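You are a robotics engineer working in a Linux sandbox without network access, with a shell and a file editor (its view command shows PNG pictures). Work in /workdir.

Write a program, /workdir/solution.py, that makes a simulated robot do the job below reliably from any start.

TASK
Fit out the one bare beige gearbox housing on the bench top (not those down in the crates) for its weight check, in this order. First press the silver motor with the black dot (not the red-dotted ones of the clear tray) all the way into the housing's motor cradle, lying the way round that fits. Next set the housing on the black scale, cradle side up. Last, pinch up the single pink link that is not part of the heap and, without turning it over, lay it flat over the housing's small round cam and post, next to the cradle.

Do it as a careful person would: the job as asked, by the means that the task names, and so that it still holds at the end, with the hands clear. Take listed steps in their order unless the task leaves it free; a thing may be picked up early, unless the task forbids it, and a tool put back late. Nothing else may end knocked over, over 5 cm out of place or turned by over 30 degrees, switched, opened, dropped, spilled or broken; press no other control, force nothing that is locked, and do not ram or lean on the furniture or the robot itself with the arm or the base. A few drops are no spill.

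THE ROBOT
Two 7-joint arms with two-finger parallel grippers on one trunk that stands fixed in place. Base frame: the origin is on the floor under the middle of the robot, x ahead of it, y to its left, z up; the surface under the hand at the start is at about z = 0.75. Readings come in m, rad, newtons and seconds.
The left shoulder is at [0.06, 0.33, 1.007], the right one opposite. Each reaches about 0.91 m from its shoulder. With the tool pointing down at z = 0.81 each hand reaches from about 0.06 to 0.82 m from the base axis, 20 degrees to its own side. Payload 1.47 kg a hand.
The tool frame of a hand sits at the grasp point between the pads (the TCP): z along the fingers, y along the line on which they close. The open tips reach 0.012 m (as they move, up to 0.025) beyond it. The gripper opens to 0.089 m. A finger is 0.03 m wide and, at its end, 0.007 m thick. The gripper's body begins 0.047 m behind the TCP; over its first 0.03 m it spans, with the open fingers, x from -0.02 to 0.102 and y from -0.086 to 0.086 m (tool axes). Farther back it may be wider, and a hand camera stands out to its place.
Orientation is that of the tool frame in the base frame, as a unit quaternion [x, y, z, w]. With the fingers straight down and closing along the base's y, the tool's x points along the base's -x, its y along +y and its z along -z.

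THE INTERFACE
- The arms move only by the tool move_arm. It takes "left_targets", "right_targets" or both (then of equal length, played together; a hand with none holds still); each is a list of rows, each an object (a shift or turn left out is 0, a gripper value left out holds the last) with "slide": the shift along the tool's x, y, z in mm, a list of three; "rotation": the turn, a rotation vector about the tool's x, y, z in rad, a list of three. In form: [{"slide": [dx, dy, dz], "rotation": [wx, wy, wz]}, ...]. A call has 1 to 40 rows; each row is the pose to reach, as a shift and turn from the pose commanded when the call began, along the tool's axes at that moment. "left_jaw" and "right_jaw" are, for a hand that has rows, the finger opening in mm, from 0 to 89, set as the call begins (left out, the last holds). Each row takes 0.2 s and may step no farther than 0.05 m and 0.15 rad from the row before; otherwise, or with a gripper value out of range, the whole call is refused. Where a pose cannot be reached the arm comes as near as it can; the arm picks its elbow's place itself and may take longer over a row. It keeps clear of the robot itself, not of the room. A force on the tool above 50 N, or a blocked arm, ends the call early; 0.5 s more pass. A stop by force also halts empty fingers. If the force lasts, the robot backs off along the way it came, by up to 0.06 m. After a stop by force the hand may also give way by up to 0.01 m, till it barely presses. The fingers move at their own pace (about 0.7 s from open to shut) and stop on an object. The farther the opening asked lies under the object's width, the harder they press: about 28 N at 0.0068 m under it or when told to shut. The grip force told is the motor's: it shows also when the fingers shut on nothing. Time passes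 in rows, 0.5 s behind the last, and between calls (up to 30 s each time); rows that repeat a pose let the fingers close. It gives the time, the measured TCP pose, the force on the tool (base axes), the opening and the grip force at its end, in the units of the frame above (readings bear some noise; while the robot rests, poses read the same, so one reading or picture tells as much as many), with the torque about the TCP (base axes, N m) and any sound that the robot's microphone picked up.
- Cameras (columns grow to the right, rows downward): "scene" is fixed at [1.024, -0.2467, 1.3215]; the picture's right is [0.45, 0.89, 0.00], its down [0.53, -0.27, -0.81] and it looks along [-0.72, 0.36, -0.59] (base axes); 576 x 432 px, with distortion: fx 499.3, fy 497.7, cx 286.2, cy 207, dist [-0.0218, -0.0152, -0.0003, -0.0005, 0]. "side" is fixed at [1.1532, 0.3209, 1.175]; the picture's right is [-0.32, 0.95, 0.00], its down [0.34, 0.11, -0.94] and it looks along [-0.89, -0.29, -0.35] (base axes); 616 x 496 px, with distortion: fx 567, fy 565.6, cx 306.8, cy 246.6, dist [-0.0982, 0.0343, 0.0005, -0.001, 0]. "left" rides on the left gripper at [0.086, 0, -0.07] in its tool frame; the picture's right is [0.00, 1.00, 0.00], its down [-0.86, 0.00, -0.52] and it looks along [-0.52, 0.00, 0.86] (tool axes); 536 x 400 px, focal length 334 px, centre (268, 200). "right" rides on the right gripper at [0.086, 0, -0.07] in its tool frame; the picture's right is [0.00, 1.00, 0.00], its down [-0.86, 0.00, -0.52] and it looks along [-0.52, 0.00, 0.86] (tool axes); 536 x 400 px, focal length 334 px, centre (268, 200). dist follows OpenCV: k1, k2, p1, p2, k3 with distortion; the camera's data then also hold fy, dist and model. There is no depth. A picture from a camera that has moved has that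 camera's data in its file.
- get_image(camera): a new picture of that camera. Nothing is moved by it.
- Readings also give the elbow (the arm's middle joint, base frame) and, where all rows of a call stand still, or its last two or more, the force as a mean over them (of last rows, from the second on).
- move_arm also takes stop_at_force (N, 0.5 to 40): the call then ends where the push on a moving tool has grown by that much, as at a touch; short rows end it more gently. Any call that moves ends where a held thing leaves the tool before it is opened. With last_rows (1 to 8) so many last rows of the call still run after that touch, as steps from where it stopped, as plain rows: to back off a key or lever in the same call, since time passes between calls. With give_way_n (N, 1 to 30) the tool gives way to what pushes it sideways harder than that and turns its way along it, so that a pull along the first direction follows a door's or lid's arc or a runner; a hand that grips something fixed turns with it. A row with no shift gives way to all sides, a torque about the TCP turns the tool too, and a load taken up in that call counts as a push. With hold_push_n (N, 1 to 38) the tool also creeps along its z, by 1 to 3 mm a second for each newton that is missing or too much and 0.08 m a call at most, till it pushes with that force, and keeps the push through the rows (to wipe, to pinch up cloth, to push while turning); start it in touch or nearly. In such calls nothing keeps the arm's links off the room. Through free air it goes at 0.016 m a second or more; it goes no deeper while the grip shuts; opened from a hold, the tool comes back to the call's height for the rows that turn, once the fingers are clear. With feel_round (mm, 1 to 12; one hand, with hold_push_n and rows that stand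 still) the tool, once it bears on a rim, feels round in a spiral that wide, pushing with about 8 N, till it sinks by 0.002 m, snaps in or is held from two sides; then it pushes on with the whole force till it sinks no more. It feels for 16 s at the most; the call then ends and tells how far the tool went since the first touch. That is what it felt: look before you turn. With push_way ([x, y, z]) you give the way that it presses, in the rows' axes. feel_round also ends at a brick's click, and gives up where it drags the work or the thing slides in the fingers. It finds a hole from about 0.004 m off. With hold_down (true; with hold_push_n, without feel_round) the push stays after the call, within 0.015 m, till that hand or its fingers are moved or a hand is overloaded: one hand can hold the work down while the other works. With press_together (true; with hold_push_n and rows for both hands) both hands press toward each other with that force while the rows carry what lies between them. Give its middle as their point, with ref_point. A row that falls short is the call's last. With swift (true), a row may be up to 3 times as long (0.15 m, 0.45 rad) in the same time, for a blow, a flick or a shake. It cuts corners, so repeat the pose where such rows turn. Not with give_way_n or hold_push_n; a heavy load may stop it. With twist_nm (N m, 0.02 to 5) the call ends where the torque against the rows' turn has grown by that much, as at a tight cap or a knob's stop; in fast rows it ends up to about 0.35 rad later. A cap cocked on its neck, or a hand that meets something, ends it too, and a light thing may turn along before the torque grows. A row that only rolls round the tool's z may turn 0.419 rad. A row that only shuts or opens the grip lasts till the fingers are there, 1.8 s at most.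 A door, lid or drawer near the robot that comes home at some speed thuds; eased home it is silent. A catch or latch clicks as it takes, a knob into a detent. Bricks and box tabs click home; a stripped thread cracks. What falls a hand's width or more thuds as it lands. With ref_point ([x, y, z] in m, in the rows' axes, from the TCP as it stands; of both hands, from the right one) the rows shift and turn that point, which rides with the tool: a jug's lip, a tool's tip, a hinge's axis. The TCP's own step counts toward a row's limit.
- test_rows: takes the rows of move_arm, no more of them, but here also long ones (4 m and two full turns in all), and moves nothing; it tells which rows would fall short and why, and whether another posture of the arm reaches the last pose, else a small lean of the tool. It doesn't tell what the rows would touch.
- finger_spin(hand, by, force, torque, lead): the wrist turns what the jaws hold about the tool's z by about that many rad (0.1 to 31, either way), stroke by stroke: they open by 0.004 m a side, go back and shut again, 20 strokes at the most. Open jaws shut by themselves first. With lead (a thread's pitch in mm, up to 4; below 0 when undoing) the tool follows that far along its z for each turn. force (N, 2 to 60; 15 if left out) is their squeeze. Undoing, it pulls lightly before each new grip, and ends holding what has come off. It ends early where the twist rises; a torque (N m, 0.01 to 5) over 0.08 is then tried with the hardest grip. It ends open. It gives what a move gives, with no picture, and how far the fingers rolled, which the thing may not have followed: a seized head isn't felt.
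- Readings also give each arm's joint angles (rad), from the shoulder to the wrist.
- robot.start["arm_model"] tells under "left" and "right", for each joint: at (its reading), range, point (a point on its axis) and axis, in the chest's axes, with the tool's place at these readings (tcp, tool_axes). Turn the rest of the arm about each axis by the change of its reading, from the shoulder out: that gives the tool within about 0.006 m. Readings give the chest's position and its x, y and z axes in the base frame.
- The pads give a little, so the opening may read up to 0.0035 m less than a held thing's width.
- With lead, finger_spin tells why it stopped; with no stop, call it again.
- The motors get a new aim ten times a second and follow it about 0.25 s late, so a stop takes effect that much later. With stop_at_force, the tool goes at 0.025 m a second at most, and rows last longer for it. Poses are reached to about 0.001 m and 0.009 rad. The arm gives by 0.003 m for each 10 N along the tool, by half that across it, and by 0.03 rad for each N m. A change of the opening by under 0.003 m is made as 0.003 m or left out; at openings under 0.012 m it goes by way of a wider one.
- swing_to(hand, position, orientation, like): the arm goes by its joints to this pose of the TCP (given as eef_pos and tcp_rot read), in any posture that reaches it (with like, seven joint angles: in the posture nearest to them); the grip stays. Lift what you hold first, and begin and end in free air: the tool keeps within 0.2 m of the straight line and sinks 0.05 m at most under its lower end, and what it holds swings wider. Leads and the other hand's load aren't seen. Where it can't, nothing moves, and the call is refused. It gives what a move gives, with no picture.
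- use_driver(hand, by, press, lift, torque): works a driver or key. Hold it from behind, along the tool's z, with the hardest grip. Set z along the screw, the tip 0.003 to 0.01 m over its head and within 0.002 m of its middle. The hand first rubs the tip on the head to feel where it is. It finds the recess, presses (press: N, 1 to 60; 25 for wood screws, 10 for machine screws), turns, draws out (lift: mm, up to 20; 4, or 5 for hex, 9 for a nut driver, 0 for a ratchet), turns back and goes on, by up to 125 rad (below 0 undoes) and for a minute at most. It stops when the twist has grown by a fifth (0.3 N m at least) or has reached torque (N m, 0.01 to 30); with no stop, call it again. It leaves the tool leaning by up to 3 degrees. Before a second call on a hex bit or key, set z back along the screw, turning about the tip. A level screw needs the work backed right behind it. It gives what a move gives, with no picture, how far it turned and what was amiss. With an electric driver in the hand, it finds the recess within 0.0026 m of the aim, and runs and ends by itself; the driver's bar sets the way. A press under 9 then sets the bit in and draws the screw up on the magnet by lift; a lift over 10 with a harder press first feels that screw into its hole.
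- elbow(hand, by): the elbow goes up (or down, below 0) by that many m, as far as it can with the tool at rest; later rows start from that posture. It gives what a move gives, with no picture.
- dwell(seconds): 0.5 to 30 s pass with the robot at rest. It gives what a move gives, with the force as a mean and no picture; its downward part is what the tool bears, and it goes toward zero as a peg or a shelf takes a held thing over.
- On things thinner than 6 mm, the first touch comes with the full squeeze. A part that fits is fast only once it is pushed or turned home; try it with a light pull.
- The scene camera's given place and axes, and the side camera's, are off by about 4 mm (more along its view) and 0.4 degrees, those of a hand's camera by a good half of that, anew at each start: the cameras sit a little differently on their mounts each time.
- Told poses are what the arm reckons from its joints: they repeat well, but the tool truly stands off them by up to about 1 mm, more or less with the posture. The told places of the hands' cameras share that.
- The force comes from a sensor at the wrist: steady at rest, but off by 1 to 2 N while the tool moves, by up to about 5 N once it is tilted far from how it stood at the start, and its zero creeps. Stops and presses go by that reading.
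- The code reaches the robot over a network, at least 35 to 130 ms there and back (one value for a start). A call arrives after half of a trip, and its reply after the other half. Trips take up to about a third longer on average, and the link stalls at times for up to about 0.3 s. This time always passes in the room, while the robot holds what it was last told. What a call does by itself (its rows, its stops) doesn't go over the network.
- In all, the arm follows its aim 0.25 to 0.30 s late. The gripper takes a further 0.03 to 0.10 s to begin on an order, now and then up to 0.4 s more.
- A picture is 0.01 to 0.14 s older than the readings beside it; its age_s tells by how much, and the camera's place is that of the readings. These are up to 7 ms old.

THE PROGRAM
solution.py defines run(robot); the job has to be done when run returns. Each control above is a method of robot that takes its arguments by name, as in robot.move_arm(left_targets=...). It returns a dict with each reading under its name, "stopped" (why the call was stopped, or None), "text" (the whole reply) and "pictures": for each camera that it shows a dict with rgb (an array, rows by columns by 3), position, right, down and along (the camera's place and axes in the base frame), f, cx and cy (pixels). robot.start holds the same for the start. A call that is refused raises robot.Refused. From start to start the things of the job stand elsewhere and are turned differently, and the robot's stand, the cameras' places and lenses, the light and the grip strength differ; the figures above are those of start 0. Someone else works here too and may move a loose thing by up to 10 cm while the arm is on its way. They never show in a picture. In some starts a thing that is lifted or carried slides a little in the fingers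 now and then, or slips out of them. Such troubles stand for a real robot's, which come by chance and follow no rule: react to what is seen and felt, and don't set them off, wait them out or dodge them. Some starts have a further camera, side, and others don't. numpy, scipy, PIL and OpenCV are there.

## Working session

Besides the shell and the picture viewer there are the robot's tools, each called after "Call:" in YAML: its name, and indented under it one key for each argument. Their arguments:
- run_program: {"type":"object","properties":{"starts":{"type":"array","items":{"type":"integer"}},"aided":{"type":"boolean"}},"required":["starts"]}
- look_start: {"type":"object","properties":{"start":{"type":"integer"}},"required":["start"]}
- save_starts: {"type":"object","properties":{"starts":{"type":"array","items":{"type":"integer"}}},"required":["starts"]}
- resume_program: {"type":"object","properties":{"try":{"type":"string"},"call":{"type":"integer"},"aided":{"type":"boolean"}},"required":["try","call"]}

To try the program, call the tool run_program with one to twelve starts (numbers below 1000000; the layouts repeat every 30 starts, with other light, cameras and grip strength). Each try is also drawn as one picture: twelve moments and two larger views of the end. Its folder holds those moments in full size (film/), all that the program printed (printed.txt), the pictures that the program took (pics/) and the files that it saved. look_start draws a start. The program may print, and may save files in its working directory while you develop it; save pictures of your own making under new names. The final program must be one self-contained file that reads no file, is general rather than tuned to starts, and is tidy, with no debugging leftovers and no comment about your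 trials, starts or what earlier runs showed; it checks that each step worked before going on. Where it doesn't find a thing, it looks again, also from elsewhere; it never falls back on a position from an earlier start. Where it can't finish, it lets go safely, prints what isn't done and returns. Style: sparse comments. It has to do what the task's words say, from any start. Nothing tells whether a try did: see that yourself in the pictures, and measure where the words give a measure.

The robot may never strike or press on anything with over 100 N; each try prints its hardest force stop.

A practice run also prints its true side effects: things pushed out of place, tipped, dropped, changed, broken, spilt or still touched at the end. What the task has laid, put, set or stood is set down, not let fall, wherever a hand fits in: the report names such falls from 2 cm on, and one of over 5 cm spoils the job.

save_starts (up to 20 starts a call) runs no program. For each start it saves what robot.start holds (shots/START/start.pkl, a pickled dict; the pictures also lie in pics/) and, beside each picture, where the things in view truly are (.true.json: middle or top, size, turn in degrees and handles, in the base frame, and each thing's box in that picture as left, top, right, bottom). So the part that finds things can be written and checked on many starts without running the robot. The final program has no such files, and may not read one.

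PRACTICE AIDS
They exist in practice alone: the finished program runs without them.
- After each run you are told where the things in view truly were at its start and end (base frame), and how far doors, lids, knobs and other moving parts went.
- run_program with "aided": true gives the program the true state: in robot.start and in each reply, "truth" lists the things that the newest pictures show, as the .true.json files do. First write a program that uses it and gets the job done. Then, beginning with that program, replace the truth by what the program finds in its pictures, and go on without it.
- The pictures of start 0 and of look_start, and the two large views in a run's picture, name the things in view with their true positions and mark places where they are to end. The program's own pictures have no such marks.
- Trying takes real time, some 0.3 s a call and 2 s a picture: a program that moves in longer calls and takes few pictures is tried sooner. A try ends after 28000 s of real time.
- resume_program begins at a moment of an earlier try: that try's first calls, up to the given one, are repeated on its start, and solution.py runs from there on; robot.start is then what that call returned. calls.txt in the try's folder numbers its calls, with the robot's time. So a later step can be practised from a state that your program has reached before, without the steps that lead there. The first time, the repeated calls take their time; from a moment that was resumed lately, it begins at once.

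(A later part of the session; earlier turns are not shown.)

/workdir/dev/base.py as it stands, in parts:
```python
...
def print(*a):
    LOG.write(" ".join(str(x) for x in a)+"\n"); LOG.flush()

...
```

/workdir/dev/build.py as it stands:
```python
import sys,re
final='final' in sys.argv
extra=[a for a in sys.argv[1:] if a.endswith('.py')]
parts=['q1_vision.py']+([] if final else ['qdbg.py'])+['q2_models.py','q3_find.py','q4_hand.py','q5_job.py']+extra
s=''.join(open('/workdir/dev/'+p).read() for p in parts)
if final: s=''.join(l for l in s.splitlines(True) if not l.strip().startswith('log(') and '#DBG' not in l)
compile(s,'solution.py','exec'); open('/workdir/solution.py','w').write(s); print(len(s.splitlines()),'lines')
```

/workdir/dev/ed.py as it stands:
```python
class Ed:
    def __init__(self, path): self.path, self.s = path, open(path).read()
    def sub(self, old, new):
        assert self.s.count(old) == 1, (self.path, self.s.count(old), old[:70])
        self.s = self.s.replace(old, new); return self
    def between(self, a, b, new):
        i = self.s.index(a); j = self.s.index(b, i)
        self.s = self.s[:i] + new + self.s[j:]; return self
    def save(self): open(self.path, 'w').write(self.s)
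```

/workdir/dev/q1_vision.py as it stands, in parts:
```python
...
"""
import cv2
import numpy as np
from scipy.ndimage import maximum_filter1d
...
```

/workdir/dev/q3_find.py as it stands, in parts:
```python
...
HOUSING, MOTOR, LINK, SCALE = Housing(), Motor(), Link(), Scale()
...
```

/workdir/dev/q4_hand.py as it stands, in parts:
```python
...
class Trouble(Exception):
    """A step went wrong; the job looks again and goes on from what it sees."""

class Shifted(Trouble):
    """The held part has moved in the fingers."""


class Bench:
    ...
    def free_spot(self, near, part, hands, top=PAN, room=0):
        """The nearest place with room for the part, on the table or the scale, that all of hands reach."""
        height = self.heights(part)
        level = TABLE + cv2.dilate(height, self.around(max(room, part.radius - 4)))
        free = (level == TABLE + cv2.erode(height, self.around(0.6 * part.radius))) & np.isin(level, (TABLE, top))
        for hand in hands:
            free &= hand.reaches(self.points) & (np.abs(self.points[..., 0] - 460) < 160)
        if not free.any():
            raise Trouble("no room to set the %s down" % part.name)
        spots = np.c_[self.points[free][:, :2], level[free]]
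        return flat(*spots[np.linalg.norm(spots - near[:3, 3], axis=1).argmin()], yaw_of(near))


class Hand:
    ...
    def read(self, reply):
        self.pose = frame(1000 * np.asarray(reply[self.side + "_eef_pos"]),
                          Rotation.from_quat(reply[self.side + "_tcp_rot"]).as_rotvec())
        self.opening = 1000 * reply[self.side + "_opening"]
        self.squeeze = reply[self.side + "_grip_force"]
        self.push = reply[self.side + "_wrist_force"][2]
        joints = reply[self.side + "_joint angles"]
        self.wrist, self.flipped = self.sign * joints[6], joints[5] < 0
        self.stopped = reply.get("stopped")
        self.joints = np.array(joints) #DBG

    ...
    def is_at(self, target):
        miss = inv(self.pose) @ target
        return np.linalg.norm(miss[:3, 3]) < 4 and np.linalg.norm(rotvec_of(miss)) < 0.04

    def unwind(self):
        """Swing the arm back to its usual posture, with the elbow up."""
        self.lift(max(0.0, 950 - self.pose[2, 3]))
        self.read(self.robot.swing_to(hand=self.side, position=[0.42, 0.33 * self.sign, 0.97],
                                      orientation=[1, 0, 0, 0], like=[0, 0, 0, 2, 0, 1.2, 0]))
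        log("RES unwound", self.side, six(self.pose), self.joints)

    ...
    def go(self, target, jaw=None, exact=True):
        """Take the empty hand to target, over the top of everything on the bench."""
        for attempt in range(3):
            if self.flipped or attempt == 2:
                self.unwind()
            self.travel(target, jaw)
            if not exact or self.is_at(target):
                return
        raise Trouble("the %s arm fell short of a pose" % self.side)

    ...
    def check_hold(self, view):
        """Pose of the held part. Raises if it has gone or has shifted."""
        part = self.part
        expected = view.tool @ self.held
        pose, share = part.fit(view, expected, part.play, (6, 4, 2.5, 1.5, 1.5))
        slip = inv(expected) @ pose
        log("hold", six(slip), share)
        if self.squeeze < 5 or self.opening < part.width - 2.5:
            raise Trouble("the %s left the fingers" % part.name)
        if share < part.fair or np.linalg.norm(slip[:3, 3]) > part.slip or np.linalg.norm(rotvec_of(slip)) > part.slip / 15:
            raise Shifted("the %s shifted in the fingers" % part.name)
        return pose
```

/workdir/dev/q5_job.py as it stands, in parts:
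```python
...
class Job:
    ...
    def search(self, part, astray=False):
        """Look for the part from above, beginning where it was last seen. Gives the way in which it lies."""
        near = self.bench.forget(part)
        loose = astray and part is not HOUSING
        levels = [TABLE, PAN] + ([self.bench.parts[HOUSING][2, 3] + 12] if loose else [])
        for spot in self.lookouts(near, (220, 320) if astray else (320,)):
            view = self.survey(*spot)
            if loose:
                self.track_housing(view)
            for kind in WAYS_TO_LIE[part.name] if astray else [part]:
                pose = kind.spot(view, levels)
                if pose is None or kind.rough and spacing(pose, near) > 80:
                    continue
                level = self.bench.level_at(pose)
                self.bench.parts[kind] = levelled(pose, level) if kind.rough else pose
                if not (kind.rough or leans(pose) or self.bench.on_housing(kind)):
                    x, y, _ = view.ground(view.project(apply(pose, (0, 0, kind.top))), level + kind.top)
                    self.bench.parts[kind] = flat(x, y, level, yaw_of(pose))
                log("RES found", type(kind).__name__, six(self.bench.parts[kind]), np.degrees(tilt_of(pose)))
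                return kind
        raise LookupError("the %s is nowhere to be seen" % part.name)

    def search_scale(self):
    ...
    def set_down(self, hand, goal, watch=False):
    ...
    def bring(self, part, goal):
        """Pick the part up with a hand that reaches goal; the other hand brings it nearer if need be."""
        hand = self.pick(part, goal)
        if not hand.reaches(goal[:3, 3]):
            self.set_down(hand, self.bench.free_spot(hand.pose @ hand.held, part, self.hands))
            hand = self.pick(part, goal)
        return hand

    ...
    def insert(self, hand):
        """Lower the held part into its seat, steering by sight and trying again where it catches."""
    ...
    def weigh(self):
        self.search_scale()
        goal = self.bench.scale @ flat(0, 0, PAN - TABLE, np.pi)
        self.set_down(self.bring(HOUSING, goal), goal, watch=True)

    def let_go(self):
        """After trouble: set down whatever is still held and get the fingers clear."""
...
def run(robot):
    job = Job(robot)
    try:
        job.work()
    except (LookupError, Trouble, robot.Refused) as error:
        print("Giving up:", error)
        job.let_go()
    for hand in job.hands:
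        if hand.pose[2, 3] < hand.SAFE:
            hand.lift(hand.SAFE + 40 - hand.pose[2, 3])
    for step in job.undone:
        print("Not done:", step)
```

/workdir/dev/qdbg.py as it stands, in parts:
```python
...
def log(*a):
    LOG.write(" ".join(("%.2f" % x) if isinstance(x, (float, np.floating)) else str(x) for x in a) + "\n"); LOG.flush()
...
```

```bash
cd /workdir/runs; grep -B7 -A3 unwound 035_start49/log.txt | cut -c1-150; grep "RES ins \|calibrated" 035_start49/log.txt | head -50 | cut -c1-120; grep "RES ins " 035_start55/log.txt | tail -28 | cut -c1-120
```

```text
spot scale [0.98]
RES scale [ 576.65 -169.66  751.26   -0.01    0.01    0.04]
step right [379.1  86.1 893.4] 126 jaw None 88.90 0.10 -0.30  [ 2.68 -0.78 -1.78  2.06 -0.3   0.8  -1.23]
step right [340.2 139.6 878.2] 152 jaw 68.00 68.00 0.00 -0.10  [ 3.06 -1.15 -1.59  1.79 -1.11  1.4  -0.98]
step right [339.8 138.7 869. ] 153 jaw 68.00 68.00 0.10 -0.30  [ 3.06 -1.22 -1.56  1.8  -1.18  1.45 -0.96]
step right [339.6 138.6 866.7] 153 jaw 68.00 68.00 0.00 0.10  [ 3.06 -1.22 -1.56  1.8  -1.18  1.44 -0.96]
step right [340.3 137.9 950.5] 153 jaw None 68.00 0.10 0.10  [ 3.06 -1.01 -1.53  1.71 -0.96  1.47 -1.05]
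RES unwound right [ 420.   -329.6   969.5  -180.     -0.36    0.36] [ 0.   -0.37 -0.    2.4  -0.    1.11 -0.  ]
step right [352.3  54.6 893.1] 126 jaw None 68.00 0.10 0.00  [ 0.58  0.14  0.35  2.11 -0.07  0.91 -1.22]
step right [331.9 148.9 875.4] 157 jaw 68.00 68.00 0.20 0.30  [ 0.66  0.4   0.44  1.84 -0.2   0.95 -1.55]
step right [333.7 147.6 802.3] 157 jaw 68.00 68.00 0.00 0.30  [ 0.68  0.52  0.4   1.89 -0.28  0.79 -1.5 ]
RES calibrated right [-1.72 -1.38  1.95  0.1   0.13 -0.22] 1.00
RES calibrated left [ 1.32 -0.11 -2.14 -0.21  0.01  0.2 ] 0.96
RES ins [ 0.96 -0.76 21.36] aim [0. 0.] turn -0.31 push 0.00 
RES ins [-0.81  0.14 11.22] aim [0. 0.] turn -0.10 push 0.00 
RES ins [ 0.08 -0.13 11.11] aim [0. 0.] turn -0.48 push 0.20 
RES ins [ 0.07 -0.02 11.08] aim [0. 0.] turn -0.36 push -0.20 
RES ins [ 0.07  0.01 10.08] aim [0. 0.] turn -0.22 push 0.10 
RES ins [0.17 0.23 9.6 ] aim [0. 0.] turn -0.23 push 1.10 
RES ins [0.32 0.25 9.4 ] aim [0. 0.] turn -0.04 push 5.00 CAUGHT
RES ins [ 0.3  -0.18 10.16] aim [0. 0.] turn -0.32 push 0.10 
RES ins [ 0.17  0.02 10.37] aim [0. 0.] turn -0.16 push -0.40 
RES ins [0.23 0.12 9.4 ] aim [0. 0.] turn -0.05 push -0.30 
RES ins [0.2  0.08 9.4 ] aim [0. 0.] turn -0.06 push 2.20 CAUGHT
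RES ins [ 0.27 -0.04 10.85] aim [ 0.  -0.1] turn -0.09 push -0.30 
RES ins [0.21 0.07 9.56] aim [ 0.  -0.1] turn 0.06 push 0.00 
RES ins [0.25 0.28 9.39] aim [ 0.  -0.1] turn 0.05 push 2.30 CAUGHT
RES ins [ 0.23  0.3  10.24] aim [ 0.  -0.1] turn 0.16 push -0.10 
RES ins [-0.31  0.11 10.29] aim [ 0.  -0.1] turn 0.02 push 0.00 
RES ins [ 0.86 -0.23 10.2 ] aim [ 0.  -0.1] turn -0.26 push -0.10 
RES ins [-0.53 -0.16 10.25] aim [ 0.  -0.1] turn 0.09 push -0.20 
RES ins [-0.41  0.07 10.3 ] aim [ 0.  -0.1] turn -0.07 push -0.10 
RES ins [ 0.13 -0.11 10.29] aim [ 0.  -0.1] turn -0.11 push 0.00 
RES ins [ 0.28 -0.17  9.5 ] aim [ 0.  -0.1] turn 0.02 push 0.80 
RES ins [ 0.19 -0.07  9.56] aim [ 0.  -0.1] turn -0.02 push 2.50 CAUGHT
RES ins [ 0.15 -0.54 10.43] aim [-0.1 -0.2] turn -0.03 push 0.10 
RES ins [ 0.18 -0.55 10.44] aim [-0.1 -0.2] turn -0.01 push 0.10 
RES ins [-0.11 -0.32 10.58] aim [-0.1 -0.2] turn -0.05 push 0.00 
RES ins [ 0.01  0.4  10.63] aim [-0.1 -0.2] turn -0.04 push 0.10 
RES ins [-0.11  0.16 10.49] aim [-0.1 -0.2] turn 0.04 push -0.10 
RES ins [-0.47 -1.12 10.32] aim [-0.1 -0.2] turn 0.06 push -0.30 
RES ins [-0.4  -0.91  9.71] aim [-0.1 -0.2] turn -0.08 push 0.40 
RES ins [-0.35 -0.7   9.69] aim [-0.1 -0.2] turn 0.03 push 2.20 CAUGHT
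RES ins [-0.29 -0.96 10.44] aim [-0.1 -0.2] turn -0.11 push -0.50 
RES ins [-0.19  0.23 10.72] aim [-0.1 -0.2] turn -0.09 push -0.30 
RES ins [-0.18 -0.18 10.67] aim [-0.1 -0.2] turn -0.07 push -0.20 
RES ins [-0.08 -0.26  9.5 ] aim [-0.1 -0.2] turn -0.10 push -0.10 
RES ins [-0.06 -0.04  9.51] aim [-0.1 -0.2] turn 0.03 push 2.60 CAUGHT
RES ins [ 0.09  0.48 10.29] aim [ 0.  -0.3] turn 0.10 push -0.30 
RES ins [-0.39 -0.79 10.44] aim [ 0.  -0.3] turn 0.14 push -0.20 
RES ins [ 0.37 -0.55 10.17] aim [ 0.  -0.3] turn 0.23 push -0.30 
RES ins [ 0.39 -0.02 10.31] aim [ 0.  -0.3] turn 0.08 push -0.30 
RES ins [-0.49 -0.44 10.26] aim [ 0.  -0.3] turn 0.07 push -0.10 
RES ins [-0.03  0.15 10.28] aim [ 0.  -0.3] turn 0.07 push -0.10 
RES ins [ 0.2  -0.04 10.11] aim [ 0.  -0.3] turn 0.18 push -0.20 
RES ins [0.22 0.11 9.4 ] aim [ 0.  -0.3] turn 0.10 push 3.10 CAUGHT
RES ins [ 0.26  0.13 10.32] aim [ 0.  -0.3] turn 0.07 push 0.00 
RES ins [ 0.05 -0.25 10.36] aim [ 0.  -0.3] turn -0.03 push 0.00 
RES ins [-0.07 -0.39  9.17] aim [ 0.  -0.3] turn 0.09 push -0.20 
RES ins [-0.06 -0.48  7.85] aim [ 0.  -0.3] turn 0.10 push 0.00 
RES ins [ 0.45 -0.99 11.78] aim [0. 0.] turn 0.27 push 0.00 
RES ins [-0.02 -1.77 10.61] aim [0. 0.] turn -0.66 push 0.00 
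RES ins [ 0.26 -0.08  5.22] aim [0. 0.] turn 0.43 push 0.20 
RES ins [-0.78 -0.59  5.54] aim [0. 0.] turn 0.36 push 0.10 
RES ins [0.32 0.18 4.93] aim [0. 0.] turn 0.27 push 0.00 
RES ins [-0.03  0.23  5.4 ] aim [0. 0.] turn 0.44 push 0.10 
RES ins [-0.1   0.01  5.37] aim [0. 0.] turn 0.38 push -0.10 
RES ins [0.09 0.04 4.35] aim [0. 0.] turn 0.25 push -0.20 
RES ins [0.16 0.05 3.21] aim [0. 0.] turn 0.45 push 0.00 
RES ins [-0.07 -0.14  2.9 ] aim [0. 0.] turn 0.41 push 1.20 
RES ins [-0.1   0.38  3.55] aim [0. 0.] turn 0.33 push 2.80 CAUGHT
RES ins [-0.09  0.36  3.56] aim [ 0.  -0.1] turn 0.36 push 0.80 
RES ins [-0.18  0.34  3.56] aim [ 0.  -0.1] turn 0.41 push 0.30 
RES ins [-0.35  0.19  3.55] aim [ 0.  -0.1] turn 0.35 push 2.20 CAUGHT
RES ins [-0.29  0.25  3.5 ] aim [ 0.  -0.1] turn 0.63 push 1.00 
RES ins [-0.45  0.12  3.53] aim [ 0.  -0.1] turn 0.63 push 0.50 
RES ins [-0.52  0.05  3.6 ] aim [ 0.  -0.1] turn 0.51 push 3.00 CAUGHT
RES ins [0.17 0.39 3.5 ] aim [ 0.1 -0.1] turn 0.45 push 0.60 
RES ins [-0.06  0.33  3.53] aim [ 0.1 -0.1] turn 0.55 push 0.50 
RES ins [-0.19  0.26  3.55] aim [ 0.1 -0.1] turn 0.55 push 3.80 CAUGHT
RES ins [-0.03  0.19  4.31] aim [ 0.1 -0.1] turn 0.33 push 0.10 
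RES ins [ 0.41 -0.01  4.84] aim [ 0.1 -0.1] turn 0.54 push 0.00 
RES ins [-0.19  0.58  4.84] aim [ 0.1 -0.1] turn 0.32 push 0.00 
RES ins [-0.14 -0.49  5.26] aim [ 0.1 -0.1] turn 0.53 push -0.10 
RES ins [ 0.05 -0.35  5.1 ] aim [ 0.1 -0.1] turn 0.72 push 0.10 
RES ins [0.25 0.04 4.91] aim [ 0.1 -0.1] turn 0.29 push 0.00 
RES ins [0.48 0.09 3.78] aim [ 0.1 -0.1] turn 0.26 push 0.20 
RES ins [ 0.3  -0.03  2.84] aim [ 0.1 -0.1] turn 0.44 push 0.00 
RES ins [ 0.31 -0.17  1.39] aim [ 0.1 -0.1] turn 0.63 push -0.20 
```

```bash
cd /workdir/dev; cat > jstat.py <<'EOF'
import sys,glob,numpy as np
np.set_printoptions(precision=1,suppress=True,linewidth=200)
for pat in sys.argv[1:]:
  for d in sorted(glob.glob('/workdir/runs/'+pat)):
    out=d.split('/')[-1]
    for side in ('left','right'):
        J=np.array([list(map(float,l.rsplit('[',1)[1].strip(']\n ').split())) for l in open(d+'/log.txt') if l.startswith('step '+side)])
        out+=' %s first %s max %s j6min %.1f'%(side[0],J[0,:5],np.abs(J).max(0)[[0,1,2,3,4,6]],J[:,5].min())
    print(out)
EOF
python jstat.py '035_*'
```

```text
035_start42 l first [ 0.1 -0.6 -0.1  2.5 -0.1] max [0.4 0.9 0.9 2.8 0.3 1.3] j6min 0.5 r first [-0.6 -0.5  0.8  2.6  0.4] max [2.2 1.3 2.4 2.7 1.2 2.1] j6min 0.5
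035_start44 l first [-0.6 -0.5  0.3  2.5  0.2] max [0.6 0.9 0.7 2.8 0.5 1.4] j6min 0.4 r first [ 0.2 -0.3  0.   2.7  0. ] max [0.4 0.7 0.5 2.7 0.6 1.3] j6min 0.5
035_start45 l first [-0.8 -0.5  0.6  2.4  0.3] max [1.6 1.3 1.9 2.7 0.9 1.6] j6min 0.6 r first [ 0.9 -0.4 -0.7  2.7 -0.4] max [1.  0.8 0.8 2.7 0.5 1.4] j6min 0.5
035_start46 l first [ 0.1 -0.6 -0.1  2.5 -0.1] max [0.6 0.9 0.6 2.9 0.3 1.5] j6min 0.5 r first [ 0.9 -0.4 -0.7  2.7 -0.4] max [1.8 1.1 1.2 2.7 0.8 1.6] j6min 0.5
035_start47 l first [ 0.5 -0.7 -0.5  2.5 -0.3] max [1.1 0.8 0.7 2.9 0.5 1.4] j6min 0.5 r first [ 0.3 -0.3 -0.1  2.7 -0. ] max [0.6 0.7 0.7 2.7 0.5 1.7] j6min 0.5
035_start48 l first [ 0.1 -0.6 -0.1  2.5 -0.1] max [0.7 1.1 1.3 2.8 0.7 2. ] j6min 0.5 r first [ 0.1 -0.3  0.2  2.7  0.1] max [2.5 1.  2.3 2.7 0.9 2.2] j6min 0.5
035_start49 l first [ 0.1 -0.6 -0.1  2.6 -0.1] max [1.  0.9 0.6 2.8 0.4 1.7] j6min 0.5 r first [ 1.2 -0.6 -0.9  2.6 -0.6] max [3.1 1.2 1.8 2.7 1.2 1.6] j6min 0.4
035_start50 l first [-0.2 -0.5  0.1  2.5  0.1] max [0.5 1.  1.2 2.8 0.6 1.4] j6min 0.5 r first [-1.9  0.6  2.2  2.6 -0.6] max [2.7 1.  2.6 2.7 0.7 1.8] j6min 0.4
035_start52 l first [ 0.9 -0.7 -0.9  2.4 -0.6] max [1.3 0.8 1.1 2.8 0.6 1.2] j6min 0.5 r first [-0.6 -0.5  0.8  2.6  0.5] max [2.6 1.  2.6 2.7 0.9 1.8] j6min 0.4
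035_start53 l first [ 0.5 -0.6 -0.6  2.5 -0.4] max [1.  0.8 0.7 2.8 0.4 1.4] j6min 0.4 r first [ 0.9 -0.4 -0.7  2.6 -0.4] max [1.3 0.8 0.8 2.7 0.5 1.4] j6min 0.4
035_start54 l first [ 0.6 -0.7 -0.7  2.5 -0.4] max [1.  1.1 1.  3.  0.5 1.9] j6min 0.2 r first [ 0.6 -0.4 -0.3  2.7 -0.2] max [0.9 0.7 0.5 2.7 0.5 1.9] j6min 0.5
035_start55 l first [ 0.5 -0.7 -0.6  2.5 -0.4] max [2.3 1.1 2.8 2.8 1.  2.3] j6min 0.5 r first [ 0.2 -0.3  0.   2.7  0. ] max [0.4 0.7 0.8 2.7 0.6 1.9] j6min 0.5
```

```bash
cd /workdir/dev; cat > /tmp/e.py <<'EOF'
from ed import Ed
e = Ed('q4_hand.py')
e.sub('''        self.wrist, self.flipped = self.sign * joints[6], joints[5] < 0
''', '''        self.wrist = self.sign * joints[6]
        self.wound = joints[5] < 0 or np.abs(joints[:5:2]).max() > 2.2
''')
e.sub('''        self.read(self.robot.swing_to(hand=self.side, position=[0.42, 0.33 * self.sign, 0.97],
                                      orientation=[1, 0, 0, 0], like=[0, 0, 0, 2, 0, 1.2, 0]))
''', '''        with suppress(self.robot.Refused):
            self.read(self.robot.swing_to(hand=self.side, position=[0.42, 0.33 * self.sign, 0.97],
                                          orientation=[1, 0, 0, 0], like=[0, 0, 0, 2, 0, 1.2, 0]))
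''')
e.sub('''            if self.flipped or attempt == 2:''', '''            if self.wound or attempt == 2:''')
e.sub('''            if not exact or self.is_at(target):''', '''            if not exact or self.is_at(target) and (attempt or not self.wound):''')
e.sub('''class Shifted(Trouble):
    """The held part has moved in the fingers."""
''', '''class Stuck(Exception):
    """The job can't be finished."""
''')
e.sub('raise Shifted(', 'raise Trouble(')
e.save()
e = Ed('q1_vision.py')
e.sub('''import cv2
''', '''from contextlib import suppress

import cv2
''')
e.save()
e = Ed('q5_job.py')
e.s = e.s.replace('raise LookupError(', 'raise Stuck(')
e.sub('except (LookupError, Trouble, robot.Refused) as error:', 'except Exception as error:')
e.sub('''        print("Giving up:", error)
''', '''        print("Giving up:", error)
        import traceback; traceback.print_exc() #DBG
''')
e.sub('''        self.set_down(self.bring(HOUSING, goal), goal, watch=True)
''', '''        self.set_down(self.bring(HOUSING, goal), goal, watch=True)
        self.search_scale()
''')
e.save()
EOF
python - <<'EOF'
import sys; sys.path.insert(0,'/workdir/dev'); exec(open('/tmp/e.py').read())
EOF
grep -n "Shifted" q*.py; python build.py
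```

```text
1417 lines
```

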